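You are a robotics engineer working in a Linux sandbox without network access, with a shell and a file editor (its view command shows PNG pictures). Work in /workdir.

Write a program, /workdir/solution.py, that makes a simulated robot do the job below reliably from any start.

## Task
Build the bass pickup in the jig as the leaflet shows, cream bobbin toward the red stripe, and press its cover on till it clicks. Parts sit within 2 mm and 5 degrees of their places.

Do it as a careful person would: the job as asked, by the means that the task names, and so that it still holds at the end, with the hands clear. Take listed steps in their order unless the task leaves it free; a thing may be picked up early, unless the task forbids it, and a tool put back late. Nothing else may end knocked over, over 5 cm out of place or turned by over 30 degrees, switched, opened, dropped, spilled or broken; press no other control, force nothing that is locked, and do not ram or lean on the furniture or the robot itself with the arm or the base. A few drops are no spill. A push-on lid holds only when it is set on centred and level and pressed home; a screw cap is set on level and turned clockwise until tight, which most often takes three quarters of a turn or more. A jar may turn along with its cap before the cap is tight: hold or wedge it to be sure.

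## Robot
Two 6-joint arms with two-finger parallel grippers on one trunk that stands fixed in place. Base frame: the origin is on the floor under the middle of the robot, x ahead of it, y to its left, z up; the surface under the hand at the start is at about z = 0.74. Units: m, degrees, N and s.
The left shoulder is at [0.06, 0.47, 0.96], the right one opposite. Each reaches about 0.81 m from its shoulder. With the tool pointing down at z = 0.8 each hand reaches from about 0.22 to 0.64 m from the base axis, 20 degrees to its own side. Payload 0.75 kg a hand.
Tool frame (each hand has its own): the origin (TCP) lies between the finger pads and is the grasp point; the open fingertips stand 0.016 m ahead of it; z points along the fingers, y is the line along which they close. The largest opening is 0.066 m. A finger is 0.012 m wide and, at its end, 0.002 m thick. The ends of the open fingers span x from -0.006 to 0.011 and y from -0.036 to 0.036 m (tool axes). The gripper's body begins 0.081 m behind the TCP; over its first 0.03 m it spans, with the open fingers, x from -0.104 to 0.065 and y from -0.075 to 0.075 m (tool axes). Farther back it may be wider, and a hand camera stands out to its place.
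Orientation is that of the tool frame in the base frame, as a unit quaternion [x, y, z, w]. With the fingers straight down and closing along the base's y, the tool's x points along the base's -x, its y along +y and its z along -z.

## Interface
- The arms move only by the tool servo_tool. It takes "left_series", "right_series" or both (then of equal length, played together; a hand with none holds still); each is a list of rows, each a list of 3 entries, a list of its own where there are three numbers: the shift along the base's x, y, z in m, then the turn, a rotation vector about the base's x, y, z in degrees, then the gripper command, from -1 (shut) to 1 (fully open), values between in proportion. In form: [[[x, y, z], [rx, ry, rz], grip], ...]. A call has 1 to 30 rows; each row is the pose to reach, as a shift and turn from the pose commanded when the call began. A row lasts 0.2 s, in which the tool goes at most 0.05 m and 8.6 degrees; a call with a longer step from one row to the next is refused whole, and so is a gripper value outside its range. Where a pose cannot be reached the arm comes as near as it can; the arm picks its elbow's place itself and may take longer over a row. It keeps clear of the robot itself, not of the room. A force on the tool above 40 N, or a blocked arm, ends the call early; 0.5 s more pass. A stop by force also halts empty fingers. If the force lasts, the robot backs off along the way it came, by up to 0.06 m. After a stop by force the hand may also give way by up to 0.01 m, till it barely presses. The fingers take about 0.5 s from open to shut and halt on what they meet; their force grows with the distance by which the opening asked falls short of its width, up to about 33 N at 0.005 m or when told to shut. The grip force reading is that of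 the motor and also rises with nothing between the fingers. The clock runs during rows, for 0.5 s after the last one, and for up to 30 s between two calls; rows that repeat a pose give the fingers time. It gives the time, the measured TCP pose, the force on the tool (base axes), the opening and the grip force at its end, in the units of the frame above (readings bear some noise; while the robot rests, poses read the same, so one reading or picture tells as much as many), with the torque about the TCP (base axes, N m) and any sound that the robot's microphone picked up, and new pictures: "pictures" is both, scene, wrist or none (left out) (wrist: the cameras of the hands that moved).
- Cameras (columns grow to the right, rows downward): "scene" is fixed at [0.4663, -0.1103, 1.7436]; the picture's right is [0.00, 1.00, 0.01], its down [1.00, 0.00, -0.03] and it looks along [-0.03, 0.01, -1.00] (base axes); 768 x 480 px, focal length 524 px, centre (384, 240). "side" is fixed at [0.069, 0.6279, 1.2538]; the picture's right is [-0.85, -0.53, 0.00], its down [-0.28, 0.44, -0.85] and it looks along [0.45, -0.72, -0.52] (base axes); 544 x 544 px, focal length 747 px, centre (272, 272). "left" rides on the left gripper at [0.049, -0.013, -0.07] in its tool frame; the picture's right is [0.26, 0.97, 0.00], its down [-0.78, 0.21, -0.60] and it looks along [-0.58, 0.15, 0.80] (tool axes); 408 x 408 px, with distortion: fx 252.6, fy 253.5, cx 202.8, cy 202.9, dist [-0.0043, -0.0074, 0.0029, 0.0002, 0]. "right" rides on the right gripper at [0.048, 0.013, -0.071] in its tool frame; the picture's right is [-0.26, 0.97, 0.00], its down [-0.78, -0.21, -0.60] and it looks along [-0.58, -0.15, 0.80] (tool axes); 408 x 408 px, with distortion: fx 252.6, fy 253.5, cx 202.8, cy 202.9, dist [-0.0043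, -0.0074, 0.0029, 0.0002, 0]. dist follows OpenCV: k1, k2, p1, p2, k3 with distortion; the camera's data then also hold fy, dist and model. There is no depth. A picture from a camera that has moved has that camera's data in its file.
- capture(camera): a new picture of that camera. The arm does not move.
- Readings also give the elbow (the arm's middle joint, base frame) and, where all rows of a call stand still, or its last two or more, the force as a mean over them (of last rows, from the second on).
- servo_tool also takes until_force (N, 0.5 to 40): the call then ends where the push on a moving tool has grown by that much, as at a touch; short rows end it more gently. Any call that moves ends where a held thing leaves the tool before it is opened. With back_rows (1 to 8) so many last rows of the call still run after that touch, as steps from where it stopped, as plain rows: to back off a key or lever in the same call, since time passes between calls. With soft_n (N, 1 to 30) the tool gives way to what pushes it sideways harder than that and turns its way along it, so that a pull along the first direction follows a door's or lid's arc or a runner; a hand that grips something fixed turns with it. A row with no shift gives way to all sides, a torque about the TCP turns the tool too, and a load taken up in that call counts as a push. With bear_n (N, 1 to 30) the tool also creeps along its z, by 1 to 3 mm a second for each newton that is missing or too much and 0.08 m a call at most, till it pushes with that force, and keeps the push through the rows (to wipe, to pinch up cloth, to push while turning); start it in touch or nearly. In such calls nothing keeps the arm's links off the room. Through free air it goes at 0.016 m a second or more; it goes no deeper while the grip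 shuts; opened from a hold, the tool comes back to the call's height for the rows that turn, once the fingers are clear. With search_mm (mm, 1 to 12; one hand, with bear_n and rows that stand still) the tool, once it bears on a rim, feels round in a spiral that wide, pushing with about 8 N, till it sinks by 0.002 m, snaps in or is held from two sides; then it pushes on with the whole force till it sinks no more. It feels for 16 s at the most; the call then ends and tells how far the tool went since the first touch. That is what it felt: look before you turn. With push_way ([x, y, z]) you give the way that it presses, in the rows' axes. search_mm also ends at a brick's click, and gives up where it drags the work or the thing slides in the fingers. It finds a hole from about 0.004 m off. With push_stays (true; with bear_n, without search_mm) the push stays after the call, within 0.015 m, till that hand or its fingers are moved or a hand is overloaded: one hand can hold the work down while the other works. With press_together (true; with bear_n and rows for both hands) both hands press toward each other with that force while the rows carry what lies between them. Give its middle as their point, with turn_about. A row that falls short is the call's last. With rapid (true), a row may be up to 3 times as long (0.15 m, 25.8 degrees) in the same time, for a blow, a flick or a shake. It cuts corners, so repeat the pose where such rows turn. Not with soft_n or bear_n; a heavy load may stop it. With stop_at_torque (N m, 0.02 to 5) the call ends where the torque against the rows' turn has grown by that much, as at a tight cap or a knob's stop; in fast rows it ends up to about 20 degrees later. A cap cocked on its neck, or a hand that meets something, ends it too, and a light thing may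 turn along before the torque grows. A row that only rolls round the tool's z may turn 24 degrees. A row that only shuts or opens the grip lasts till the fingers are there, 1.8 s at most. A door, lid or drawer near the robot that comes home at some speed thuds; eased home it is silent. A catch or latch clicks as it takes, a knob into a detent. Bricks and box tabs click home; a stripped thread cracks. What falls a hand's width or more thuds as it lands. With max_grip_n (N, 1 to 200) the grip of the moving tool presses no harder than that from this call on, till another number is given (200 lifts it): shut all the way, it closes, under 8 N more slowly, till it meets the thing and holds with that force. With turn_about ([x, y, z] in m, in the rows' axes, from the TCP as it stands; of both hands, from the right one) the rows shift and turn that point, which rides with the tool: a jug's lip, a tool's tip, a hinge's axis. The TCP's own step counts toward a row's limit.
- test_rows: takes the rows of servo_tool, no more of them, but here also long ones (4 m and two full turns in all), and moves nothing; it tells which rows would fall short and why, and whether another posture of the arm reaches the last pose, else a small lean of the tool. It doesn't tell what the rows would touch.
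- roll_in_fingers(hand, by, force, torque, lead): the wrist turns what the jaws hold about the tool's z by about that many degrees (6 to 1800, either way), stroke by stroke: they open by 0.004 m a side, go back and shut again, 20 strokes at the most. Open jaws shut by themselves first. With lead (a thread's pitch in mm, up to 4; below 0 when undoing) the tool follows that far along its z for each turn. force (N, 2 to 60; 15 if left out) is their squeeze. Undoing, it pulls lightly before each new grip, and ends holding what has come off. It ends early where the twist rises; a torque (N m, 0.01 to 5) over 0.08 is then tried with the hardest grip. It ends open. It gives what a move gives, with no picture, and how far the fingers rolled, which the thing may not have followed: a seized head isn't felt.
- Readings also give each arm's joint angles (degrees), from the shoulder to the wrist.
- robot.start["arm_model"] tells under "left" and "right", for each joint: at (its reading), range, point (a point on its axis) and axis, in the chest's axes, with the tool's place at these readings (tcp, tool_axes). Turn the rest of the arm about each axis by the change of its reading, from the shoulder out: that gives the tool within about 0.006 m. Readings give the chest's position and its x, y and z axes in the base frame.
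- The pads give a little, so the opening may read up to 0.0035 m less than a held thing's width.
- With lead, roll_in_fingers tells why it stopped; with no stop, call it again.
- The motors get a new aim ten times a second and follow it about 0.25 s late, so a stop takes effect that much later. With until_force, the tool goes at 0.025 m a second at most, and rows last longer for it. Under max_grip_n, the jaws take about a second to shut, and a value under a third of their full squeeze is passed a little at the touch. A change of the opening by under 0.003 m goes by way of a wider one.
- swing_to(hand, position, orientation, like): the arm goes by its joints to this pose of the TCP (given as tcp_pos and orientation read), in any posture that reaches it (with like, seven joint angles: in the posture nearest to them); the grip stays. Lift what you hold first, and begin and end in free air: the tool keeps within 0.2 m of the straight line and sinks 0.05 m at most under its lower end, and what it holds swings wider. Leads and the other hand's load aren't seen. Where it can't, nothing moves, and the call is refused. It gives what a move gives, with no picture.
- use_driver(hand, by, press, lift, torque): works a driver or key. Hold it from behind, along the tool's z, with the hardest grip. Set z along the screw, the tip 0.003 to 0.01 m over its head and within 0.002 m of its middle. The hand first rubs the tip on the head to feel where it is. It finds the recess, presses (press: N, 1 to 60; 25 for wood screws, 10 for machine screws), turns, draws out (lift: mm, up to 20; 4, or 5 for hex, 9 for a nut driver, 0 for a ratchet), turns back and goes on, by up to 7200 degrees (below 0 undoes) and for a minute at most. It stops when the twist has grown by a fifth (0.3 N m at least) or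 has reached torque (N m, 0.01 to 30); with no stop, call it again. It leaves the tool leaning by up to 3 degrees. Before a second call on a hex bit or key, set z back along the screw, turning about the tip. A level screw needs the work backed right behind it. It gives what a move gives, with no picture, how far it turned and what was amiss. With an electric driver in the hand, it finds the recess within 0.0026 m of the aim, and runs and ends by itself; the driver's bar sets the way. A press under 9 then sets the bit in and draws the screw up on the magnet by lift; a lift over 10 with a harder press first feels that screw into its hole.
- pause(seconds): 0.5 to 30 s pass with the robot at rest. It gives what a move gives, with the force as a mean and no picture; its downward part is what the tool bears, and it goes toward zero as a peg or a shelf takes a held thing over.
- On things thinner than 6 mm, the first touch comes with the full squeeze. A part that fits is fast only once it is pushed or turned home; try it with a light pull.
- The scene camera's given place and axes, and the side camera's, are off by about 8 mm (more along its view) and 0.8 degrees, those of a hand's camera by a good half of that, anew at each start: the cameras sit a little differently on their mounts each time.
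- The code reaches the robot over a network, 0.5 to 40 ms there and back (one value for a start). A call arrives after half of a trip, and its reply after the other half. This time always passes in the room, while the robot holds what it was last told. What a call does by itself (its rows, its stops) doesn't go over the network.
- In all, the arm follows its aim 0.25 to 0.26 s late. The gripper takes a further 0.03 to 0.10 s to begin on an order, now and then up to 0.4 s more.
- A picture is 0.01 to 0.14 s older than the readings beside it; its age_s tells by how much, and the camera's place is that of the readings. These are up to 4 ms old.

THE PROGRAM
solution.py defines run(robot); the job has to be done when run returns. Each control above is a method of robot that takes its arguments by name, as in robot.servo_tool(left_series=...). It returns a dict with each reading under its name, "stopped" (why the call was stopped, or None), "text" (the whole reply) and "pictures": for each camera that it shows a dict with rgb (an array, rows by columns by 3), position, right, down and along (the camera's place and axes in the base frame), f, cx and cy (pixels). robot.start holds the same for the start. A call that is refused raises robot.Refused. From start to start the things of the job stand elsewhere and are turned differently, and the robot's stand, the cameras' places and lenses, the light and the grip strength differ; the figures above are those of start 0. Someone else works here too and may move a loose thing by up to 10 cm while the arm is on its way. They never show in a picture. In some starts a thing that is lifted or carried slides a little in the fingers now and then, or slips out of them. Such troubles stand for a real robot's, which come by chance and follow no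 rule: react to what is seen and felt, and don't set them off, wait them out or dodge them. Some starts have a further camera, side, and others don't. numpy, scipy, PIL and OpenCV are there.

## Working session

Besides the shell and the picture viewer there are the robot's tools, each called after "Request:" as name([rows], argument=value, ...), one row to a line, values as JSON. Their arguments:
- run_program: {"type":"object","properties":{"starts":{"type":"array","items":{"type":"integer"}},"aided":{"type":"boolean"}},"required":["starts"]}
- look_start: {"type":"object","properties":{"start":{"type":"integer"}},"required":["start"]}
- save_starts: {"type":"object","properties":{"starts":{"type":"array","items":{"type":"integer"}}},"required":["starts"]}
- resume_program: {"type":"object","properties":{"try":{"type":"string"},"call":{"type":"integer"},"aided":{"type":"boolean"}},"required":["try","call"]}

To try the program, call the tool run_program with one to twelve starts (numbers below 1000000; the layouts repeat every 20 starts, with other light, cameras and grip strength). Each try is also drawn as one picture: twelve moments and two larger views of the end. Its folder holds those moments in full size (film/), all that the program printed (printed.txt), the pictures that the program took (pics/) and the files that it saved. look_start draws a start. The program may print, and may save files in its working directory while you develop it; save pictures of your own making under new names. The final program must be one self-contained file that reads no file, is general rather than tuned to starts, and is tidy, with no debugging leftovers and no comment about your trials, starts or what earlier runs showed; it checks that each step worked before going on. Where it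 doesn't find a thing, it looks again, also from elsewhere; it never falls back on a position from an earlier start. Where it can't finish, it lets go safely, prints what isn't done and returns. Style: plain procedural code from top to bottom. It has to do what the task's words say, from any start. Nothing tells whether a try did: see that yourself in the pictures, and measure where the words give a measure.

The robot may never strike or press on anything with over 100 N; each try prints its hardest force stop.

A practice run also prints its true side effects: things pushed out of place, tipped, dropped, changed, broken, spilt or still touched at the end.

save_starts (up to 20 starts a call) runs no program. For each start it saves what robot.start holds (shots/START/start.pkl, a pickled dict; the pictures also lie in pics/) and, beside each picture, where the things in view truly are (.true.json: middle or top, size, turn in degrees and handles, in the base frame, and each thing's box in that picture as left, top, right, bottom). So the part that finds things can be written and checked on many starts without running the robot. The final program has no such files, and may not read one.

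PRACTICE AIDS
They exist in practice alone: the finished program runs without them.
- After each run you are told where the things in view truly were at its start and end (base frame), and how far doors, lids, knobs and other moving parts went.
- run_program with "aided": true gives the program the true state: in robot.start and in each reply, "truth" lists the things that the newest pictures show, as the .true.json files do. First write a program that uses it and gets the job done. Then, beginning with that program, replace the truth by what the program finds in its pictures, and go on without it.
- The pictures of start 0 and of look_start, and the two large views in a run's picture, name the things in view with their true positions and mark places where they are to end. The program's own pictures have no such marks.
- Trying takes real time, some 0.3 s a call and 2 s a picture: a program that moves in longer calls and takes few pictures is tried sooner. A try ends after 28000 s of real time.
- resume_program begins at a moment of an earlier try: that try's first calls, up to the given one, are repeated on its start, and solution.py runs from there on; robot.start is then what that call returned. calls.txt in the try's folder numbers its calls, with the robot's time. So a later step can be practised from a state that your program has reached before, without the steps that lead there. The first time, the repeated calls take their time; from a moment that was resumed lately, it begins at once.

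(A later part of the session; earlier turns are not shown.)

```bash
cd /workdir && cat src/c_shapes.py src/d_vision.py
```

```text
# ---------------------------------------------------------------- what the things look like

TABLE = 740.0
JIG_TOP = 18.0
RAIL_TOP = 14.0
POLE_PITCH = 16.85

# An edge sample holds its place, its direction (inside to the left), its tone (weights of red, green
# and blue by which the inside exceeds the outside), the slopes of view at which it shows, and how
# far rounding and gleam may displace it.
ALWAYS, FACING, AVERTED = (-np.inf, np.inf), (0, np.inf), (-np.inf, 0)
LIGHT, DARK, RED, WHITE, GREEN = (0, 1, 0), (-0.3, -0.7, 0), (0.7, -1, 0), (-0.3, 0, 1), (-1, 0.8, 0)
SILVER, GOLD, ANY_TONE = (-1, 0, 1.05), (-0.7, 1.5, -0.7), (0, 0, 0)


def line(start, end, tone, when=ALWAYS, pitch=3.0, trim=1.0):
    way = np.subtract(end, start)
    length = norm(way)
    steps = np.linspace(trim, length - trim, max(2, int(length / pitch)))[:, None]
    return np.c_[start + steps * way / length, np.tile([*way / length, *tone, *when, 0.1], (len(steps), 1))]


def oblong(x, y, z, length, width, tone, when=ALWAYS, pitch=3.0, trim=1.0):
    """Four lines: the -x end, the -y side, the +x end and the +y side."""
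    corners = [(x + a * length / 2, y + b * width / 2, z) for a, b in ((-1, -1), (1, -1), (1, 1), (-1, 1))]
    return [line(corners[i - 1], corners[i], tone, when, pitch, trim) for i in range(4)]


def arc(x, y, z, diameter, tone, count=12, start=0, end=360, when=ALWAYS):
    a = np.radians(start + (np.arange(count) + 0.5) / count * (end - start))
    return np.c_[x + np.cos(a) * diameter / 2, y + np.sin(a) * diameter / 2, z + 0 * a,
                 -np.sin(a), np.cos(a), 0 * a, np.tile([*tone, *when, 0.1], (count, 1))]


def block_edges(x, y, low, high, length, width, tone, pitch=3.0, trim=1.0):
    """The outline of a block against what lies under it."""
    return (oblong(x, y, high, length, width, tone, AVERTED, pitch, trim)
            + oblong(x, y, low, length, width, tone, FACING, pitch, trim))


def jig_edges():
    edges = oblong(0, 0, 17, 168.3, 88.7, LIGHT, pitch=5, trim=4)[:3]
    edges += oblong(0, 40.05, JIG_TOP, 99.9, 9, RED, trim=2)[:3]
    edges += [line((x, 44.35, 17), (x - 34, 44.35, 17), LIGHT, pitch=5, trim=4) for x in (84, -50)]
    for end in (-1, 1):
        edges += block_edges(55.2 * end, 0, JIG_TOP, 21.8, 5.25, 39.7, WHITE, trim=1.8)
        for y in (-28.7, 28.7):
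            edges += block_edges(39.9 * end, y, JIG_TOP, 21.8, 19.8, 5.3, WHITE, trim=1.8)
    return edges


def holder_edges():
    holes = [arc(32 * i, y, 12, 10.6, DARK, 10) for i in range(-2, 3) for y in (-18, 18)]
    return oblong(0, 0, 12, 166, 72, LIGHT, pitch=5, trim=3) + holes


def rack_edges():
    return oblong(0, 0, 6, 180, 80, LIGHT) + oblong(0, 30, 14, 180, 8, LIGHT) + oblong(0, -30, 14, 180, 8, LIGHT)


def plate_edges():
    edges = oblong(0, 0, 0, 102.1, 49.15, GREEN, FACING) + oblong(0, 0, 1.8, 102.1, 49.15, GREEN, AVERTED)[1::2]
    edges += oblong(0, 0, 1.8, 102.1, 49.15, GREEN, (-0.33, 0))[::2] + oblong(0, 0, 7.9, 97.2, 44, GREEN, (-9, -0.45))[::2]
    comb = [(39.8, 20.7), (44.5, 20.7), (44.5, 15.9), (39.8, 15.9), (39.8, 6.33), (44.5, 6.33)]
    comb += [(x, -y) for x, y in comb[::-1]]
    for end in (-1, 1):
        corners = [(end * x, end * y, 7.9) for x, y in comb]
        edges += [line(a, b, LIGHT, pitch=2.5, trim=1.3) for a, b in zip(corners, corners[1:])]
    return edges


def bobbin_edges(width, tone, hole_tone):
    edges = oblong(0, 0, 12.5, 95, width, tone, trim=6)
    edges += [arc(POLE_PITCH * i, 0, 12.5, 9.95, hole_tone) for i in range(-2, 3)]
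    edges += [arc(x, 0, 12.5, 3.5, hole_tone, 6) for x in (-43.1, 43.1)]
    for i, (a, b) in enumerate(((1, 1), (-1, 1), (-1, -1), (1, -1))):
        edges.append(arc(41.5 * a, b * (width / 2 - 6), 12.5, 12, tone, 4, 90 * i, 90 * i + 90))
    return edges


def strip_edges(length, width, tone):
    return oblong(0, 0, 6, length, width, tone, AVERTED, 2) + oblong(0, 0, 0, length, width, tone, FACING, 2)


def cover_edges():
    return oblong(0, 0, 20, 101.5, 48.5, (-0.5, 0, 1)) + oblong(0, 0, 20, 92.5, 39.7, (0.3, 0, -1))


def make_shape(size, edges, patches, solids=None, grip_height=0.0, is_round=False):
    """Patches are (colour, x, y, length, width, rim) as seen from above; solids are (x, y, length, width, height)."""
    edges = np.vstack(edges)
    edges[:, 11] += 0.4 * is_round
    return SimpleNamespace(size=np.array(size, float), edges=edges, patches=patches, round=is_round,
                           solids=solids or [(0, 0, *size)], grip_height=grip_height)


SHAPES = {
    "jig": make_shape((170, 90, JIG_TOP), jig_edges(), [("wood", 0, 0, 168, 88, 0), ("red", 0, 41, 100, 9, 0)]),
    "holder": make_shape((166, 72, 12), holder_edges(), [("wood", 0, 0, 166, 72, 0)]),
    "rack": make_shape((180, 80, 10), rack_edges(), [("wood", 0, 0, 178, 78, 0)],
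                       [(0, 0, 180, 80, 6), (0, 30, 180, 8, 14), (0, -30, 180, 8, 14)]),
    "base plate": make_shape((102, 49, 7.9), plate_edges(), [("green", 0, 0, 102, 49, 0)]),
    "ferrite bar": make_shape((88, 12, 6), strip_edges(87.5, 11.7, (-0.3, -0.8, 0.9)), [("grey", 0, 0, 88, 12, 0)]),
    "spacer": make_shape((88, 4, 6), strip_edges(87.3, 3.15, WHITE), [("white", 0, 0, 88, 4, 0)]),
    "cream bobbin": make_shape((96, 21.5, 12.5), bobbin_edges(21.3, (0, 0.7, 0.3), DARK),
                               [("cream", 0, 0, 94, 21, 0)], grip_height=8.0),
    "black bobbin": make_shape((96, 21.5, 12.5), bobbin_edges(21.45, (-1, -0.1, 0.9), (0.5, -0.5, -1)),
                               [("grey", 0, 0, 94, 21, 0)], grip_height=8.0),
    "cover": make_shape((102, 49, 20), cover_edges(), [("metal", 0, 0, 102, 49, 5)], grip_height=9.0),
    "silver pole": make_shape((9.4, 9.4, 23), [arc(0, 0, 23.1, 8.7, SILVER, 30)], [], grip_height=11.0,
                              is_round=True),
    "gold pole": make_shape((9.4, 9.4, 23), [arc(0, 0, 23.1, 8.7, GOLD, 30)], [], grip_height=11.0,
                            is_round=True),
    "lying silver pole": make_shape((23.5, 9.5, 9.5), oblong(0, 0, 6, 23.5, 8.5, (-0.7, 0.5, 0.5), pitch=1.5), [], grip_height=0.3),
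    "lying gold pole": make_shape((23.5, 9.5, 9.5), oblong(0, 0, 6, 23.5, 9.0, (0, 0.7, -0.7), pitch=1.5), [], grip_height=0.3),
}
POLE_RINGS = make_shape((9.5, 9.5, 23.5), [arc(0, 0, 23.5, 7.7, ANY_TONE, 30), arc(0, 0, 22.7, 9.4, ANY_TONE, 18)], [])


def finger_shape(opening):
    edges = []
    for side in (1, -1):
        outline = [(x, side * (opening / 2 + y), z) for x, y, z in (
            (15.7, 17.5, -20), (8.45, 2, 15.9), (8.45, 0.05, 15.9), (-1.4, 0.05, 15.9), (-18.2, 4.73, -30))][::side]
        edges += [line(a, b, DARK, pitch=2, trim=0.7) for a, b in zip(outline, outline[1:])]
    return make_shape((0, 0, 0), edges, [])


def finger_hulls(opening):
    """Corners, in the tool's frame, of the four convex bodies that make up the fingers."""
    blade = [(8.5, 0, 16), (8.5, 2, 16), (-1.4, 0, 16), (-1.4, 2, 16), (21, 6, -45), (21, 28.5, -45),
             (-36, 9.5, -78), (-36, 42, -78)]
    root = [(x, y, z) for x, z in ((24, -43), (31.5, -50), (35, -64), (-20, -64)) for y in (6.5, 36)]
    return [(np.array(body) + (0, opening / 2, 0)) * (1, side, 1) for body in (blade, root) for side in (1, -1)]


def box_corners(x, y, length, width, height):
    return np.array([(x + a * length, y + b * width, z) for a in (-0.5, 0.5) for b in (-0.5, 0.5) for z in (0, height)])


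# ---------------------------------------------------------------- fitting edge models to pictures

def make_view(picture):
    """A picture made ready for measuring. Edges are measured in linear light, where blur doesn't shift them."""
    rgb = np.asarray(picture["rgb"], np.float32)
    image, light = (cv2.GaussianBlur(layer, (0, 0), 0.7) for layer in (rgb, 255 * (rgb / 255) ** 2.2))
    return SimpleNamespace(lens=picture, image=image, light=light, hidden=np.zeros(rgb.shape[:2], np.uint8))


def pixels(view, points):
    """Where points, given in the camera's frame, show in the picture."""
    lens = view.lens
    depth = np.maximum(points[..., 2], 1.0)
    x, y = points[..., 0] / depth, points[..., 1] / depth
    if lens.get("dist") is not None:
        k1, k2, p1, p2, k3 = lens["dist"]
        r = np.minimum(x * x + y * y, 3)
        s = 1 + r * (k1 + r * (k2 + r * k3))
        x, y = (x * s + 2 * p1 * x * y + p2 * (r + 2 * x * x),
                y * s + p1 * (r + 2 * y * y) + 2 * p2 * x * y)
    return np.stack([lens["f"] * x + lens["cx"], lens.get("fy", lens["f"]) * y + lens["cy"]], -1) - 0.5


def sample(image, uv):
    grid = uv.astype(np.float32)
    return cv2.remap(image, grid, None, cv2.INTER_LINEAR, borderMode=cv2.BORDER_REPLICATE)


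def in_sight(view, uv):
    rows, columns = view.hidden.shape
    u, v = np.rint(uv[..., 0]).astype(int), np.rint(uv[..., 1]).astype(int)
    inside = (u > 3) & (u < columns - 4) & (v > 3) & (v < rows - 4)
    return inside & (view.hidden[v * inside, u * inside] == 0)


def behind(view, hulls, margin=4):
    """The view with all hidden that these convex bodies (corners in the camera's frame) cover."""
    hidden = view.hidden.copy()
    for corners in hulls:
        outline = cv2.convexHull(np.rint(np.clip(pixels(view, corners), -9000, 9000)).astype(np.int32))
        cv2.fillConvexPoly(hidden, outline, 1)
        cv2.polylines(hidden, [outline], True, 1, 2 * margin)
    return SimpleNamespace(**{**vars(view), "hidden": hidden})


def showing_edges(shape, M):
    """The edge samples of a shape that show, at pose M in the camera's frame."""
    edges = shape.edges
    ray = inv(M)[:3, 3] - edges[:, :3]
    slope = (ray[:, 0] * edges[:, 4] - ray[:, 1] * edges[:, 3]) / np.maximum(ray[:, 2], 1)
    return edges[(slope >= edges[:, 9]) & (slope < edges[:, 10])]


def edge_pixels(view, edges, M):
    """The samples' places in the picture and their outward normals."""
    uv = pixels(view, apply(M, edges[:, :3]))
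    along = pixels(view, apply(M, edges[:, :3] + 0.1 * edges[:, 3:6])) - uv
    return uv, np.c_[-along[:, 1], along[:, 0]] / (norm(along, axis=1)[:, None] + 1e-9)


def seek_edges(view, edges, M, reach):
    """Looks across each sample for a step of its tone: where, which way, whether seen, whether found."""
    uv, normal = edge_pixels(view, edges, M)
    steps = np.arange(-reach - 1, reach + 1.01, 0.5)
    across = uv[:, None] + steps[None, :, None] * normal[:, None]
    along = np.c_[-normal[:, 1], normal[:, 0]][:, None]
    profile = sum(sample(view.light, across + k * along) for k in (-1.5, -0.5, 0.5, 1.5)) / 4
    level = cv2.blur(profile, (13, 1), borderType=cv2.BORDER_REPLICATE)[:, 1:-1] + 6
    each, offset = np.arange(len(uv)), np.zeros(len(uv))
    for window in (reach, 1.0):
        change, tone = (profile[:, :-2] - profile[:, 2:]) / level, edges[:, None, 6:9]
        fall = np.where(tone.any(2), (change * tone).sum(2), 0.4 * norm(change, axis=2))
        before, at, after = fall[:, :-2], fall[:, 1:-1], fall[:, 2:]
        peaks = at * (at >= before) * (at > after)
        best = each, np.argmax(peaks * np.exp(-0.5 * ((steps[2:-2] - offset[:, None]) / window) ** 2), 1)
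        offset = steps[2:-2][best[1]] + 0.25 * (before - after)[best] / np.minimum((before - 2 * at + after)[best], -1e-9)
        level = np.broadcast_to(level, profile[:, 2:].shape)[each, best[1] + 1][:, None]
    seen = in_sight(view, uv)
    found = seen & (peaks[best] > 0.045)
    return uv + (offset * found)[:, None] * normal, normal, seen, found


def pixel_slopes(view, points, normal, M):
    """How far the points move along their normals for each small shift and turn of the shape."""
    motions = [np.tile(axis, (len(points), 1)) for axis in np.eye(3)]
    motions += [np.radians(np.cross(axis, points)) for axis in np.eye(3)]
    change = pixels(view, apply(M, points + 0.01 * np.array(motions))) - pixels(view, apply(M, points))
    return (change * normal).sum(2).T / 0.01


def fit(view, shape, guess, doubt, reaches=(6, 4, 2.5, 2.5)):
    """Fits a shape's pose in the camera's frame. Doubt is how far off the guess may be, in its own axes."""
    prior = np.diag(1 / np.square(doubt)) if np.ndim(doubt) == 1 else inv(doubt)
    six = np.zeros(6)
    result = SimpleNamespace(pose=guess, seen=0, found=0, share=0.0, weight=np.zeros((6, 6)))
    for reach in reaches:
        edges = showing_edges(shape, result.pose)
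        spots, normal, seen, found = seek_edges(view, edges, result.pose, reach)
        points, spots, normal = edges[found, :3], spots[found], normal[found]
        slopes = pixel_slopes(view, points, normal, result.pose)
        noise = 0.5 + edges[found, 11] * view.lens["f"] / norm(guess[:3, 3])
        for spread in (reach, reach / 2, reach / 4, reach / 6, reach / 6):
            miss = ((spots - pixels(view, apply(result.pose, points))) * normal).sum(1)
            weighted = slopes.T / (1 + (miss / np.maximum(spread, noise)) ** 2) ** 2 / noise ** 2
            result.weight = weighted @ slopes
            six = six + np.linalg.solve(result.weight + prior, weighted @ miss - prior @ six)
            result.pose = guess @ from_six(six)
        result.seen, result.found = seen.sum(), (abs(miss) < noise + 0.2).sum()
        result.share = result.found / (result.seen + 3)
    return result


def sweep(view, shape, guess, radius, yaws=(0,)):
    """The pose, in the plane of the guess and within the radius, at which the edges match best."""
    blurred = cv2.GaussianBlur(np.log(view.image + 25), (0, 0), 1.3)
    usable = np.pad(1 - view.hidden[1:-1, 1:-1], 1)[..., None]
    rise_u, rise_v = (cv2.Sobel(blurred, -1, a, 1 - a) / 8 * usable for a in (1, 0))
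    ticks = np.linspace(-radius, radius, 2 * min(int(radius * view.lens["f"] / norm(guess[:3, 3]) / 2), 30) + 3)
    offsets = np.array([(x, y, 0) for x in ticks for y in ticks])
    best, best_score = guess, -np.inf
    for yaw in yaws:
        M = guess @ spin(2, yaw)
        edges = showing_edges(shape, M)
        normal = edge_pixels(view, edges, M)[1]
        uv = pixels(view, apply(M, offsets[:, None] + edges[:, :3]))
        rise = ((sample(rise_u, uv) * normal[:, :1] + sample(rise_v, uv) * normal[:, 1:]) * edges[:, 6:9]).sum(2)
        score = np.tanh(-rise / 0.05).mean(1)
        if score.max() > best_score:
            best, best_score = M @ shift(*offsets[score.argmax()]), score.max()
    return best
```

```bash
cd /workdir && cat src/e_survey.py src/f_motion.py
```

```text
# ---------------------------------------------------------------- finding things anywhere on the table

MAP_STEP = 2.0
MAP = np.stack(np.meshgrid(np.arange(230, 750, MAP_STEP), np.arange(-580, 540, MAP_STEP), indexing="ij"), -1)

# Ranges of (brightness, green over red, blue over green), as logarithms against the table's colour.
COLOURS = {
    "table": ((-0.9, -0.07, -0.09), (0.25, 0.08, 0.09)),
    "wood": ((0.15, -0.03, -0.3), (0.8, 0.16, -0.06)),
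    "red": ((-1.2, -2.0, -0.3), (0.4, -0.5, 0.6)),
    "green": ((-1.2, 0.55, -0.3), (0.1, 1.2, 0.1)),
    "grey": ((-1.6, 0.14, 0.1), (-0.1, 0.4, 0.45)),
    "white": ((0.3, 0.12, 0.06), (1.4, 0.4, 0.4)),
    "cream": ((0.5, 0.15, -0.08), (1.3, 0.35, 0.12)),
    "metal": ((0.15, 0.12, 0.1), (1.5, 0.45, 0.45)),
    "paper": ((0.2, 0.08, -0.05), (1.5, 0.45, 0.45)),
}


def top_view(views, height):
    """The views blended into a map from above, true at this height over the table, and what of it is in sight."""
    total, weights = np.zeros((*MAP.shape[:2], 3)), np.zeros(MAP.shape[:2])
    for view in views:
        aside = norm(MAP - view.pose[:2, 3], axis=2) / (view.pose[2, 3] - TABLE)
        uv = np.zeros(MAP.shape)
        uv[aside < 1.3] = pixels(view, apply(inv(view.pose), np.insert(MAP[aside < 1.3], 2, TABLE + height, 1)))
        seen = in_sight(view, uv)
        logs = np.log(sample(view.image, uv) + 10)
        brown = seen & (abs(logs[..., 0] - logs[..., 1] - 0.3) < 0.15) & (MAP[..., 0] > 280)
        if brown.sum() > 300:
            weight = seen * np.exp(-(aside / 0.55) ** 2)
            total += (logs - np.median(logs[brown], 0)) * weight[..., None]
            weights += weight
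    logs = total / (weights[..., None] + 1e-9)
    return np.dstack([logs.mean(2), logs[..., 1] - logs[..., 0], logs[..., 2] - logs[..., 1]]), weights > 0


def colour_map(top, colour):
    (low, high), (tones, seen) = COLOURS[colour], top
    beyond = np.maximum(np.maximum(low - tones, tones - high), 0) / (0.2, 0.07, 0.07)
    return (np.clip(1 - norm(beyond, axis=2), 0, 1) * seen).astype(np.float32)


def outside(points, M, x, y, length, width):
    """How far points of the plane lie outside a rectangle; negative within it."""
    local = (points - M[:2, 3]) @ spin(2, yaw_of(M))[:2, :2] - (x, y)
    return np.maximum(abs(local[..., 0]) - length / 2, abs(local[..., 1]) - width / 2)


def peaks_of(scores, count, spacing):
    scores, found = scores.copy(), []
    for _ in range(count):
        index = np.unravel_index(scores.argmax(), scores.shape)
        found.append((index, scores[index]))
        scores[norm(MAP - MAP[index], axis=2) < spacing] = -9
    return found


def patch_scores(shade, yaws, x, y, length, width, rim):
    """For each yaw and place: how far the shade fills a rectangle, or its rim, and not what is around it."""
    ticks = np.arange(-int(length * 0.3 + y / 2) - 6, int(length * 0.3 + y / 2) + 7) * MAP_STEP
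    grid, scores = np.stack(np.meshgrid(ticks, ticks, indexing="ij"), -1), []
    for yaw in yaws:
        depth = outside(grid, spin(2, yaw), x, y, length, width)
        depth = np.maximum(depth, -rim - depth) if rim else depth
        within, around = depth < 0, (depth > 2.5) & (depth < 9)
        scores.append(cv2.filter2D(shade, -1, (within / within.sum() - 1.5 * around / around.sum()).astype(np.float32)))
    return np.array(scores)


def confirm(views, shape, pose):
    """The share of a shape's edges that the clearest views show near a pose, and the pose set right by them."""
    def clearness(view):
        M = inv(view.pose) @ pose
        return in_sight(view, pixels(view, apply(M, shape.edges[:, :3]))).mean() ** 2 / norm(M[:3, 3])

    shares = []
    for view in sorted(views, key=clearness, reverse=True)[:3]:
        doubt = (1, 1, 0.1, 0.1, 0.1, 0.5) if shares else (3, 3, 0.1, 0.1, 0.1, 4)
        match = fit(view, shape, inv(view.pose) @ pose, doubt, (4, 3, 2))
        if not shares or match.seen > len(shape.edges) / 4:
            pose = pose if shares else view.pose @ match.pose
            shares.append(match.share)
    return np.mean(shares), pose


def spot_parts(views, kind, floors):
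    """The best places for a kind of thing, by its colours and edges, on a map of the heights that it may rest at."""
    shape, spotted = SHAPES[kind], []
    yaws = np.arange(0, 360, 6) if kind == "jig" else np.arange(0, 180, 3 if kind == "spacer" else 5)
    for floor in np.unique(floors[floors >= 0]):
        top = top_view(views, floor + shape.size[2])
        scores = np.mean([patch_scores(colour_map(top, colour), yaws, *patch) for colour, *patch in shape.patches], 0)
        for index, score in peaks_of(scores.max(0) * (floors == floor), 3, 22):
            if score > 0.15:
                share, pose = confirm(views, shape, flat(*MAP[index], TABLE + floor, yaws[scores[:, index[0], index[1]].argmax()]))
                spotted.append(SimpleNamespace(kind=kind, shape=shape, pose=pose, state="loose", score=(score + share) / 2))
    return spotted


def spot_poles(views, kind, free):
    """The best places for standing and lying poles of a metal, by their gleam and edges, in the free part of the map."""
    spotted = []
    for shape, yaws in ((SHAPES[kind], [0]), (SHAPES["lying " + kind], np.arange(0, 180, 15))):
        tones, seen = top = top_view(views, shape.size[2] - 1)
        bare = colour_map(top, "table")[..., None] * free[..., None]
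        tones = tones - cv2.blur(tones * bare, (21, 21)) / (cv2.blur(bare, (21, 21))[..., None] + 0.01)
        gleam = tones[..., 0] + np.clip(tones[..., 1], -1, 0.2) + np.clip(-0.7 * tones[..., 2], 0, 0.4)
        shade = (np.clip(gleam / 0.3, 0, 1) * np.where(free, 1, 0.15) * seen).astype(np.float32)
        scores = patch_scores(shade, yaws, 0, 0, shape.size[0] - 3, 6, 0)
        for index, score in peaks_of(scores.max(0) * free, 18, 11):
            if (cv2.blur(tones, (5, 5))[index][2] < 0) == (kind == "gold pole"):
                share, pose = confirm(views, shape, flat(*MAP[index], TABLE, yaws[scores[:, index[0], index[1]].argmax()]))
                spotted.append(SimpleNamespace(kind=kind, shape=shape, pose=pose, state="loose", score=(score + share) / 2))
    return spotted


def longest_run(row):
    """Where, in y, the longest run of set cells in a row of the map begins and ends."""
    bounds = np.flatnonzero(np.diff(np.r_[0, row, 0])).reshape(-1, 2)
    return MAP[0, 0, 1] + MAP_STEP * max(bounds, key=np.ptp, default=np.zeros(2))


def spot_surroundings(views):
    """The map's cells where parts can lie, the table's sides, and the standing leaflet's foot (x, both ends' y)."""
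    top = top_view(views, 0)
    x, y = MAP[..., 0], MAP[..., 1]
    sides = longest_run(((colour_map(top, "table") > 0.7) & (x > 290) & (x < 590)).sum(0) > 12)
    paper = cv2.blur(colour_map(top, "paper"), (7, 1)) > 0.4
    rows = [row for row in range(len(x)) if x[row, 0] > 540 and np.ptp(longest_run(paper[row])) > 250]
    foot, low, high = (x[rows[0], 0] - 3, *longest_run(paper[rows[0]:rows[0] + 8].any(0))) if rows else (x.max(), *sides)
    flare = 0.4 * np.maximum(x - foot, 0)
    ground = (x > 250) & (y > sides[0] + 6) & (y < 500) & ~((x > foot - 6) & (y > low - flare) & (y < high + flare))
    return ground, sides, (foot, low, high)


# ---------------------------------------------------------------- moving the arms

cell = SimpleNamespace()

DOWN = spin(1, 180)
TIP = np.array([3.5, 0.0, 15.9])
WIDE = 66.0
TRAVEL_HEIGHT = TABLE + 85

# A joint rests while its command leads it by REST_LEAD, give or take its SLACK.
REST_LEAD = np.array([0.0, -1.15, -0.4, 0.0, 0.0, 0.0])
SLACK = np.array([0.14, 1.15, 0.55, 0.16, 0.29, 0.22])


class Trouble(Exception):
    """A step went wrong."""


def make_arm(hand):
    mount = {"right": (48.0, 12.8, -70.7, -25.63, -33.39, 100.81), "left": (48.0, -12.7, -71.6, -31.12, -23.96, 72.44)}
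    return SimpleNamespace(hand=hand, mount=from_six(mount[hand]), offsets=np.zeros(6), base=np.zeros(3),
                           bias=np.zeros(6), opening=WIDE, command=None, in_step=False, parked=False,
                           held=None, hold=None)


def true_pose(arm, joints):
    return shift(*arm.base) @ link_frames(arm.hand, joints + arm.offsets)[-1]


def read_joints(arm, tool):
    """What the joints read when the tool truly is at this pose."""
    return joints_for(arm.hand, shift(*-arm.base) @ tool) - arm.offsets


def tip_of(tool):
    return apply(tool, TIP)


def tip_gap(goal, tool):
    return gap(goal @ shift(*TIP), tool @ shift(*TIP))


def tip_slopes(hand, joints):
    """How the fingertips shift and turn for a degree of each joint."""
    frames = link_frames(hand, joints)
    axes = [frame[:3, axis] for frame, axis in zip(frames, JOINT_AXES)]
    return np.array([np.r_[np.radians(np.cross(axis, tip_of(frames[-1]) - frame[:3, 3])), axis]
                     for frame, axis in zip(frames, axes)]).T


def damped_solve(slopes, error, weights, damping):
    slopes, error = slopes * np.array(weights)[:, None], error * weights
    return np.linalg.solve(slopes.T @ slopes + np.eye(6) * damping, slopes.T @ error)


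def note_reply(reply):
    """Keeps a reply, and the joint angles that best agree with its coarse angles and its noisy tool pose."""
    cell.reply = reply
    for hand, arm in cell.arms.items():
        read = shift(*np.array(reply[hand + "_tcp_pos"]) * 1000)
        read[:3, :3] = Rotation.from_quat(reply[hand + "_orientation"]).as_matrix()
        coarse = mirrored(hand, np.delete(reply[hand + "_joint angles"], 2))
        arm.joints = coarse + damped_solve(tip_slopes(hand, coarse), tip_gap(read, link_frames(hand, coarse)[-1]), np.ones(6), 5)
        arm.tool = true_pose(arm, arm.joints)
        arm.width = reply[hand + "_width"] * 1000
    dbg_reply(reply)  #DBG


def lose_step(arm):
    """The robot's own command is no longer known: take it to be where the arm would rest."""
    arm.command, arm.in_step = link_frames(arm.hand, arm.joints + REST_LEAD)[-1], False


def play(arm, poses, **options):
    """Commands these poses (as the motors count), with rows between where a step is too long."""
    rows = [arm.command]
    for pose in poses:
        last, way = rows[-1], gap(pose, rows[-1])
        count = int(max(norm(way[:3]) / 48, norm(way[3:]) / 8.3)) + 1
        rows += [moved(last, way * (i + 1) / count) for i in range(count)]
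    for first in range(1, len(rows), 20):
        ways = [gap(row, arm.command) for row in rows[first:first + 20]]
        series = [[(way[:3] / 1000).tolist(), way[3:].tolist(), float(arm.opening / 33 - 1)] for way in ways]
        arm.command = rows[first:first + 20][-1]
        note_reply(cell.robot.servo_tool(**{arm.hand + "_series": series}, **options))
        if cell.reply["stopped"] or "out of reach" in cell.reply["text"]:
            lose_step(arm)
            raise Trouble(f"the {arm.hand} arm stopped: {cell.reply['stopped'] or 'out of reach'}")


def set_opening(arm, opening, **options):
    arm.opening = min(opening, WIDE)
    play(arm, [arm.command], **options)


def regain_step(arm):
    """An absolute move, in free air, after which the robot's command is known again."""
    try:
        note_reply(cell.robot.swing_to(hand=arm.hand, position=(arm.command[:3, 3] / 1000).tolist(),
                                       orientation=Rotation.from_matrix(arm.command[:3, :3]).as_quat().tolist(),
                                       like=list(cell.reply[arm.hand + "_joint angles"])))
        arm.in_step = True
    except cell.robot.Refused:
        arm.in_step = False
        dbg_print("swing refused")  #DBG


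def glide(arm, stops, pace=40.0):
    """Goes through true tool poses without feedback, each joint led by its slack."""
    poses, joints, height = [], arm.joints, tip_of(arm.tool)[2]
    arm.bias *= 0.5
    for stop in stops:
        way = read_joints(arm, stop) - joints
        span = gap(stop, true_pose(arm, joints))
        count = int(max(norm(span[:3]) / pace, norm(span[3:]) / 7, abs(way).max() / 9)) + 1
        lead = REST_LEAD + arm.bias + SLACK * np.clip(way / 0.2, -1, 1)
        for share in np.arange(1, count + 1) / count:
            between = joints + share * way
            dip = height + share * (tip_of(stop)[2] - height) - tip_of(true_pose(arm, between))[2]
            poses.append(shift(z=max(dip, 0)) @ link_frames(arm.hand, between + lead)[-1])
        joints, height = joints + way, tip_of(stop)[2]
    play(arm, poses)


def raised(tool, height=TRAVEL_HEIGHT):
    return shift(z=max(height - tip_of(tool)[2], 0)) @ tool


def travel(arm, goal):
    """Up, across and down to a pose, with the other arm out of the way."""
    for other in cell.arms.values():
        if other is not arm:
            park(other)
    arm.parked = False
    cross(arm, goal)


def cross(arm, goal):
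    stops = [raised(arm.tool)] if tip_of(arm.tool)[2] < TRAVEL_HEIGHT - 10 else []
    if not arm.in_step:
        glide(arm, stops)
        regain_step(arm)
        stops = []
    if tip_of(goal)[2] < TRAVEL_HEIGHT - 10:
        stops.append(raised(goal))
    glide(arm, stops + [goal])


def park(arm):
    if not arm.parked:
        side = SIDE[arm.hand]
        cross(arm, flat(255, -400 * side, TABLE + 240, 0) @ DOWN)
        arm.parked = True


def tip_error(arm, goal):
    return tip_gap(goal, arm.tool)


def steer(arm, goal, bear=None):
    """One step of feedback toward a true tool pose. With bear, the shoulder's command leads by that much instead.

    The large joints stick too much for small corrections, so the wrist makes those.
    """
    step = read_joints(arm, goal) - arm.joints
    if abs(step).max() < 2:
        stuck = abs(step[:3]) < (0.2, 0.12 * (bear is None), 0.35)
        step = 0.7 * damped_solve(tip_slopes(arm.hand, arm.joints + arm.offsets), tip_error(arm, goal),
                                  (1, 1, 0.3, 0.5, 0.5, 0.7), 0.01 + np.r_[stuck * (30, 1e4, 1e4), 0, 0, 0])
    lead = REST_LEAD + arm.bias + SLACK * (0.7, 1, 1, 0.7, 0.7, 0.7) * np.clip(step / 0.15, -1, 1) + step
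    if bear is not None:
        lead[1] = bear
    before = arm.joints
    play(arm, [link_frames(arm.hand, before + lead)[-1]])
    lag = np.clip(before + step - arm.joints, -0.3, 0.3) * (1, 2 * (bear is None), 1, 1, 1, 1)
    arm.bias = np.clip(arm.bias + 0.3 * lag, -1.0, 1.0)
    dbg_steer(arm, goal, step, lead, before)  #DBG


def height_over(arm, goal):
    return -tip_error(arm, goal)[2]


def miss_of(arm, goal, half_length):
    """How far aside the fingertips, or the ends of what they hold, would end if the shoulder alone took them to the goal's height."""
    error, swing = tip_error(arm, goal), tip_slopes(arm.hand, arm.joints + arm.offsets)[:, 1]
    error = error - swing * error[2] / swing[2]
    return np.hypot(norm(error[:2]), np.radians(error[5]) * half_length)


def settle(arm, goal, within, heights, half_length=10.0, tries=14):
    """Steers in free air till the fingertips are lined up with the goal, and between two heights over it."""
    for _ in range(tries):
        level = heights[0] < height_over(arm, goal) < heights[1] and norm(tip_error(arm, goal)[3:5]) < 0.8 + within
        if level and miss_of(arm, goal, half_length) < within:
            return True
        swing = tip_slopes(arm.hand, arm.joints + arm.offsets)[:3, 1]
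        steer(arm, shift(*swing / swing[2] * np.mean(heights)) @ goal, REST_LEAD[1] if level else None)
    return False


def lower(arm, goal, bear=0.6):
    """Lets the fingertips sink to the goal's height or till they rest on something. Gives the height that is left."""
    lead = -0.35
    while height_over(arm, goal) > 0 and lead < bear + 0.2:
        height = height_over(arm, goal)
        steer(arm, shift(z=max(height - 1.5, 0)) @ goal, min(lead, bear))
        lead += 0.25 if height - height_over(arm, goal) < 0.4 else 0.01
    return height_over(arm, goal)
```

```bash
cd /workdir && cat src/g_look.py src/h_plan.py
```

```text
# ---------------------------------------------------------------- looking and calibrating

COUNTS = {"jig": 1, "holder": 1, "cover": 1, "rack": 1, "base plate": 1, "cream bobbin": 1, "spacer": 2,
          "ferrite bar": 1, "black bobbin": 1, "silver pole": 5, "gold pole": 5}
OVERVIEW_POSTURES = ((40, 25, 85, -40, 80, -90), (20, 35, 65, 10, 110, -5), (0, 35, 70, 25, 105, 20),
                     (30, 40, 55, 35, 100, 40), (20, 40, 55, 40, 75, 75), (25, 10, 105, 40, 55, 85))


def things_of(kind):
    return [thing for thing in cell.things if thing.kind == kind]


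def hull_of(thing):
    return apply(thing.pose, box_corners(0, 0, *thing.shape.size))


def posed(view):
    """The view from where the calibration puts it, with the fingers masked."""
    arm = view.arm
    view.pose, view.hidden = true_pose(arm, view.joints) @ arm.mount, 0 * view.hidden
    return behind(view, [apply(inv(arm.mount), hull) for hull in finger_hulls(view.width)])


def hand_view(arm):
    """A picture by the hand's camera, taken once the arm is at rest."""
    note_reply(cell.robot.pause(seconds=0.5))
    view = make_view(cell.robot.capture(camera=arm.hand)["pictures"][arm.hand])
    dbg_count()  #DBG
    view.arm, view.joints, view.width = arm, arm.joints, arm.width
    return posed(view)


def strain(hand, tool):
    """How awkward a tool pose is for an arm; infinite where it can't be reached."""
    joints = read_joints(cell.arms[hand], tool)
    if (joints < JOINT_LOW).any() or (joints > JOINT_HIGH).any():
        return np.inf
    return max(50 - joints[2], 0) ** 2 / 150 + max(30 - joints[4], 0) ** 2 / 100


def vantages(arm, point, distance):
    """Reachable tool poses from which the hand's camera looks at a point, the steepest first."""
    poses = []
    for lean in (35, 20, 5):
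        for yaw in range(-120, 121, 20):
            tool = spin(2, yaw) @ spin(1, lean) @ DOWN
            tool = shift(*point - apply(tool @ arm.mount, (0, -0.2 * distance, distance))) @ tool
            if strain(arm.hand, tool) < 2 and tip_of(tool)[2] > TRAVEL_HEIGHT and leaflet_room(tool) > 30:
                poses.append(tool)
    return poses


def survey(view_sets, kinds):
    """Finds anew the loose things of these kinds. The views of a set agree well enough to be blended."""
    cell.things = [thing for thing in cell.things if thing.state != "loose" or thing.kind not in kinds]
    for kind in kinds:
        floors, is_pole = np.where(cell.ground, 0, -1), SHAPES[kind].round
        for thing in sorted(cell.things, key=lambda thing: thing.kind != "rack"):
            if thing.state != "held":
                near = outside(MAP, thing.pose, 0, 0, *thing.shape.size[:2]) < (3 if is_pole else 8)
                floors[near] = RAIL_TOP if thing.kind == "rack" else -1
        spotted = [thing for views in view_sets if len(things_of(kind)) < COUNTS[kind]
                   for thing in (spot_poles(views, kind, floors == 0) if is_pole else spot_parts(views, kind, floors))]
        for thing in sorted(spotted, key=lambda thing: -thing.score):
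            alone = all(outside(thing.pose[:2, 3], other.pose, 0, 0, *other.shape.size[:2]) > 9 for other in things_of(kind))
            if thing.score > 0.35 and alone and len(things_of(kind)) < COUNTS[kind]:
                cell.things.append(thing)
    dbg_survey(view_sets)  #DBG


def overviews():
    views = []
    for arm in sorted(cell.arms.values(), key=lambda arm: arm.parked):
        arm.opening = WIDE
        for joints in OVERVIEW_POSTURES:
            travel(arm, link_frames(arm.hand, mirrored(arm.hand, joints))[-1])
            views.append(hand_view(arm))
    return views


def find_fingers(arm, views):
    """Sets the camera's place on the hand by the open fingers' outline."""
    fingers, mounts = finger_shape(WIDE), []
    for view in views:
        view.hidden[:] = 0
        guesses = [sweep(view, fingers, inv(arm.mount) @ shift(z=z), 12) for z in (-10, -5, 0, 5, 10)]
        match = max((fit(view, fingers, guess, (6, 6, 6, 0.6, 0.6, 0.6), (10, 6, 4, 2.5)) for guess in guesses),
                    key=lambda match: match.found)
        dbg_fit("fingers", view, [(fingers, match.pose)], match)  #DBG
        if match.share > 0.6:
            mounts.append(to_six(inv(match.pose)))
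    if not mounts:
        raise Trouble(f"the {arm.hand} hand's camera doesn't show the fingers")
    arm.mount = from_six(np.median(mounts, 0))


def sight_marks(views, marks, radius):
    """Each mark that a view shows well, as (view, mark, its pose in the camera's frame, the root of its weight)."""
    sightings = []
    for view in map(posed, views):
        for mark in marks:
            guess = inv(view.pose) @ mark.pose
            if in_sight(view, pixels(view, apply(guess, mark.shape.edges[:, :3]))).mean() < 0.6 or norm(guess[:3, 3]) > 430:
                continue
            guess = sweep(view, mark.shape, guess, radius, np.linspace(-radius, radius, 7) / 6)
            match = fit(view, mark.shape, guess, (20, 20, 20, 6, 6, 6), (8, 6, 4, 3, 2.5, 2))
            dbg_fit("cal", view, [(mark.shape, match.pose)], match)  #DBG
            if match.share > 0.75 and match.found > 75:
                spread = inv(match.weight) + np.diag(np.square([0.2, 0.2, 0.2, 0.05, 0.05, 0.05]))
                sightings.append((view, mark, match.pose, np.linalg.cholesky(inv(spread)).T))
    return sightings


def solve_calibration(sightings, marks):
    """Fits both arms' joint offsets, and the marks' places, to all that the hands' cameras saw of the marks."""
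    arms = list(cell.arms.values())
    places = [flat(*mark.pose[:2, 3], TABLE, yaw_of(mark.pose)) for mark in marks]
    doubt = np.r_[[0.7, 0.4, 0.4, 3, 3, 3, 7, 4, 3] * len(arms), [30, 30, 5] * len(marks)]

    def misses(values):
        for arm, own in zip(arms, values[:18].reshape(2, 9)):
            arm.offsets, arm.base = own[:6], own[6:]
        for mark, place, (x, y, yaw) in zip(marks, places, values[18:].reshape(-1, 3)):
            mark.pose = place @ flat(x, y, 0, yaw)
        return np.concatenate([values / doubt] + [
            root @ to_six(inv(true_pose(view.arm, view.joints) @ view.arm.mount @ seen) @ mark.pose)
            for view, mark, seen, root in sightings])

    values = np.zeros(len(doubt))
    for loss in ("soft_l1", "cauchy"):
        values = least_squares(misses, values, loss=loss, f_scale=3.0, x_scale=doubt, ftol=1e-4).x
    misses(values)
    for arm in arms:
        arm.tool = true_pose(arm, arm.joints)


def close_views(arm, marks, views):
    """Views of the marks from postures as unlike as can be."""
    used, taken = [view.joints for view in views if view.arm is arm], []
    for mark in marks * 2:
        poses = vantages(arm, mark.pose[:3, 3], 190) or vantages(arm, mark.pose[:3, 3], 280)
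        if poses:
            travel(arm, max(poses, key=lambda tool: norm((joints_for(arm.hand, tool) - used) * (1, 2, 1, 1, 1.5, 0.4), axis=1).min()))
            used.append(arm.joints)
            taken.append(hand_view(arm))
    return taken


def calibrate():
    """Calibrates both arms on the large things that lie flat on the table. Gives the views that it took."""
    views = overviews()
    for arm in cell.arms.values():
        find_fingers(arm, [view for view in views if view.arm is arm])
    survey([[posed(view)] for view in views], ("jig", "holder", "cover"))
    marks = list(cell.things)
    solve_calibration(sight_marks(views, marks, 55), marks)
    cell.ground, cell.sides, cell.leaflet = spot_surroundings([posed(view) for view in views])
    for arm in sorted(cell.arms.values(), key=lambda arm: arm.parked):
        views += close_views(arm, marks, views)
    sightings = sight_marks(views, marks, 15)
    solve_calibration(sightings, marks)
    dbg_cal(sightings, marks)  #DBG
    for arm in cell.arms.values():
        if sum(sighting[0].arm is arm for sighting in sightings) < 3:
            raise Trouble(f"the {arm.hand} arm couldn't be calibrated")
    for mark in things_of("jig") + things_of("holder"):
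        mark.state = "fixed"
    return [posed(view) for view in views]


def joined(things, frame, view=None):
    """One shape of all these things' edges, in a frame; with a view, less what each later thing hides."""
    edges = []
    for i, thing in enumerate(things):
        own, M = thing.shape.edges, inv(frame) @ thing.pose
        if view is not None:
            rest = behind(view, [apply(inv(view.pose), hull_of(later)) for later in things[i + 1:]], 1)
            own = own[in_sight(rest, pixels(view, apply(inv(view.pose) @ thing.pose, own[:, :3])))]
        if not thing.shape.round:
            edges.append(np.c_[apply(M, own[:, :3]), own[:, 3:6] @ M[:3, :3].T, own[:, 6:]])
    return make_shape((0, 0, 0), edges, [])


# ---------------------------------------------------------------- choosing grasps

BODY = np.array([(x, y, z) for x in np.linspace(-108, 70, 10) for y in np.linspace(-78, 78, 9) for z in (-76, -130)]
                + [(x, y, z) for x, z in ((68, -55), (82, -75)) for y in (-38, -19, 0, 19, 38)])


def finger_points(opening):
    return np.array([(3.5 + across * (5 + 0.28 * back) - 0.08 * back, side * (opening / 2 + y), 15.9 - back)
                     for back in (0, 3, 6, 10, 15, 20, 27, 35, 45, 60) for across in (-1, -0.5, 0, 0.5, 1)
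                     for y in (0.1 * back, 2 + 0.43 * back) for side in (1, -1)])


def leaflet_room(tool):
    x, y, z = apply(tool, np.vstack([BODY, TIP])).T
    foot, low, high = cell.leaflet
    return np.maximum.reduce([0.58 * (z - TABLE) - 0.81 * (x - foot), low - y, y - high]).min()


def room(tool, opening, thing):
    """The least distance from the hand to all that it must not touch."""
    fingers, body = apply(tool, finger_points(opening)), apply(tool, BODY) - (0, 0, 3)
    beside = np.maximum(body[:, 2] - TABLE - 70, np.minimum(body[:, 1] - cell.sides[0], cell.sides[1] + 120 - body[:, 1]) + 30)
    least = min(leaflet_room(tool) - 4, body[:, 2].min() - TABLE, beside.min())
    points = np.vstack([fingers, body[body[:, 2] < TABLE + 60]])
    for other in cell.things:
        if other is not thing and other.state in ("loose", "fixed") and norm(gap(other.pose, tool)[:2]) < 300:
            for x, y, length, width, height in other.shape.solids:
                local = apply(inv(other.pose), points) - (x, y, 0)
                least = min(least, np.maximum(np.max(abs(local[:, :2]) - (length / 2, width / 2), 1),
                                              local[:, 2] - height + 3).min())
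    return least


def reach_opening(thing):
    return min(thing.shape.size[1] + 9, WIDE)


def make_grasp(thing, turn, lean, along=0.0, roll=0.0):
    """The tool's pose in the thing's frame. Lean lifts the camera over the thing; roll is about its length."""
    height = thing.shape.grip_height + 5 * abs(np.sin(np.radians(lean)))
    if roll:
        height = thing.shape.size[2] / 2
    return shift(along, 0, height) @ spin(2, turn) @ spin(0, roll) @ spin(1, lean) @ DOWN @ shift(*-TIP)


def grasps_of(thing):
    """All the ways to hold a thing, each as (cost, grasp)."""
    if thing.shape.round:
        return [(abs(lean - 10) / 15, make_grasp(thing, turn, lean))
                for turn in range(0, 360, 15) for lean in (-15, 0, 10, 20, 27, 33, 38)]
    best = {"base plate": 0, "cover": 6}.get(thing.kind, 12)
    return [(abs(lean - best) / (6 + best) + abs(along) / 8, make_grasp(thing, turn, lean, along))
            for turn in (0, 180) for lean in (-20, -10, 0, 6, 12, 18, 24, 29, 34) for along in (0, -10, 10, -20, 20)]


def grasp_cost(arm, thing, pose, grasp):
    tool = pose @ grasp
    cost = max(strain(arm.hand, tool), strain(arm.hand, raised(tool)))
    if cost < np.inf:
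        clear = room(tool, reach_opening(thing), thing)
        cost += 6 / clear if clear > 1 else np.inf
    return cost


def ends_either_way(thing, goal):
    return [goal @ spin(2, turn) for turn in range(0, 360, 15 if thing.shape.round else 180)]


def best_carry(thing, start, goal):
    """The cheapest way to take a thing from one pose to another in one grasp: (cost, arm, grasp, goal)."""
    best = (np.inf, None, None, None)
    for arm in cell.arms.values():
        for cost, grasp in sorted(grasps_of(thing), key=lambda entry: entry[0]):
            if cost < best[0]:
                cost += grasp_cost(arm, thing, start, grasp)
            for end in ends_either_way(thing, goal) if cost < best[0] else []:
                if cost + strain(arm.hand, end @ grasp) < best[0]:
                    best = min(best, (cost + grasp_cost(arm, thing, end, grasp), arm, grasp, end), key=lambda way: way[0])
    return best


def resting_places(thing):
    """Free places on the table that both arms reach, the roomiest first."""
    places, (length, width, _) = [], thing.shape.size
    rim = np.array([(x, y, 0) for x in np.linspace(-length / 2, length / 2, 9) for y in (-width / 2, width / 2)])
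    for x in range(290, 470, 10):
        for y in range(-160, 161, 10):
            for yaw in (0,) if thing.shape.round else range(0, 180, 30):
                place = flat(x, y, TABLE, yaw)
                clear = min(outside(apply(place, rim)[:, :2], other.pose, 0, 0, *other.shape.size[:2]).min()
                            for other in cell.things if other is not thing)
                farthest = max(norm(place[:2, 3] - shoulder(hand)[:2]) for hand in SIDE)
                if clear > 8:
                    places.append((40 / min(clear, 45) + max(farthest - 560, 0) / 25, place))
    return [place for _, place in sorted(places, key=lambda entry: entry[0])]


def plan_carry(thing, goal):
    """The next carry toward a goal, straight there or to a resting place: (arm, grasp, where to, whether final)."""
    cost, arm, grasp, end = best_carry(thing, thing.pose, goal)
    best, tried = (cost, arm, grasp, end, True), []
    for place in resting_places(thing) if cost > 12 else []:
        if len(tried) < (6 if best[0] < np.inf else 30) and all(norm(gap(place, other)) > 25 for other in tried):
            tried.append(place)
            cost, arm, grasp, end = best_carry(thing, thing.pose, place)
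            if cost + 5 < best[0]:
                best = min(best, (cost + 5 + best_carry(thing, place, goal)[0], arm, grasp, end, False), key=lambda way: way[0])
    if best[0] == np.inf:
        raise Trouble(f"no hand can get at the {thing.kind}")
    dbg_print("plan", thing.kind, round(best[0], 1), best[1].hand, to_six(best[2] @ DOWN).round(), to_six(best[3]).round(), best[4])  #DBG
    return best[1:]
```

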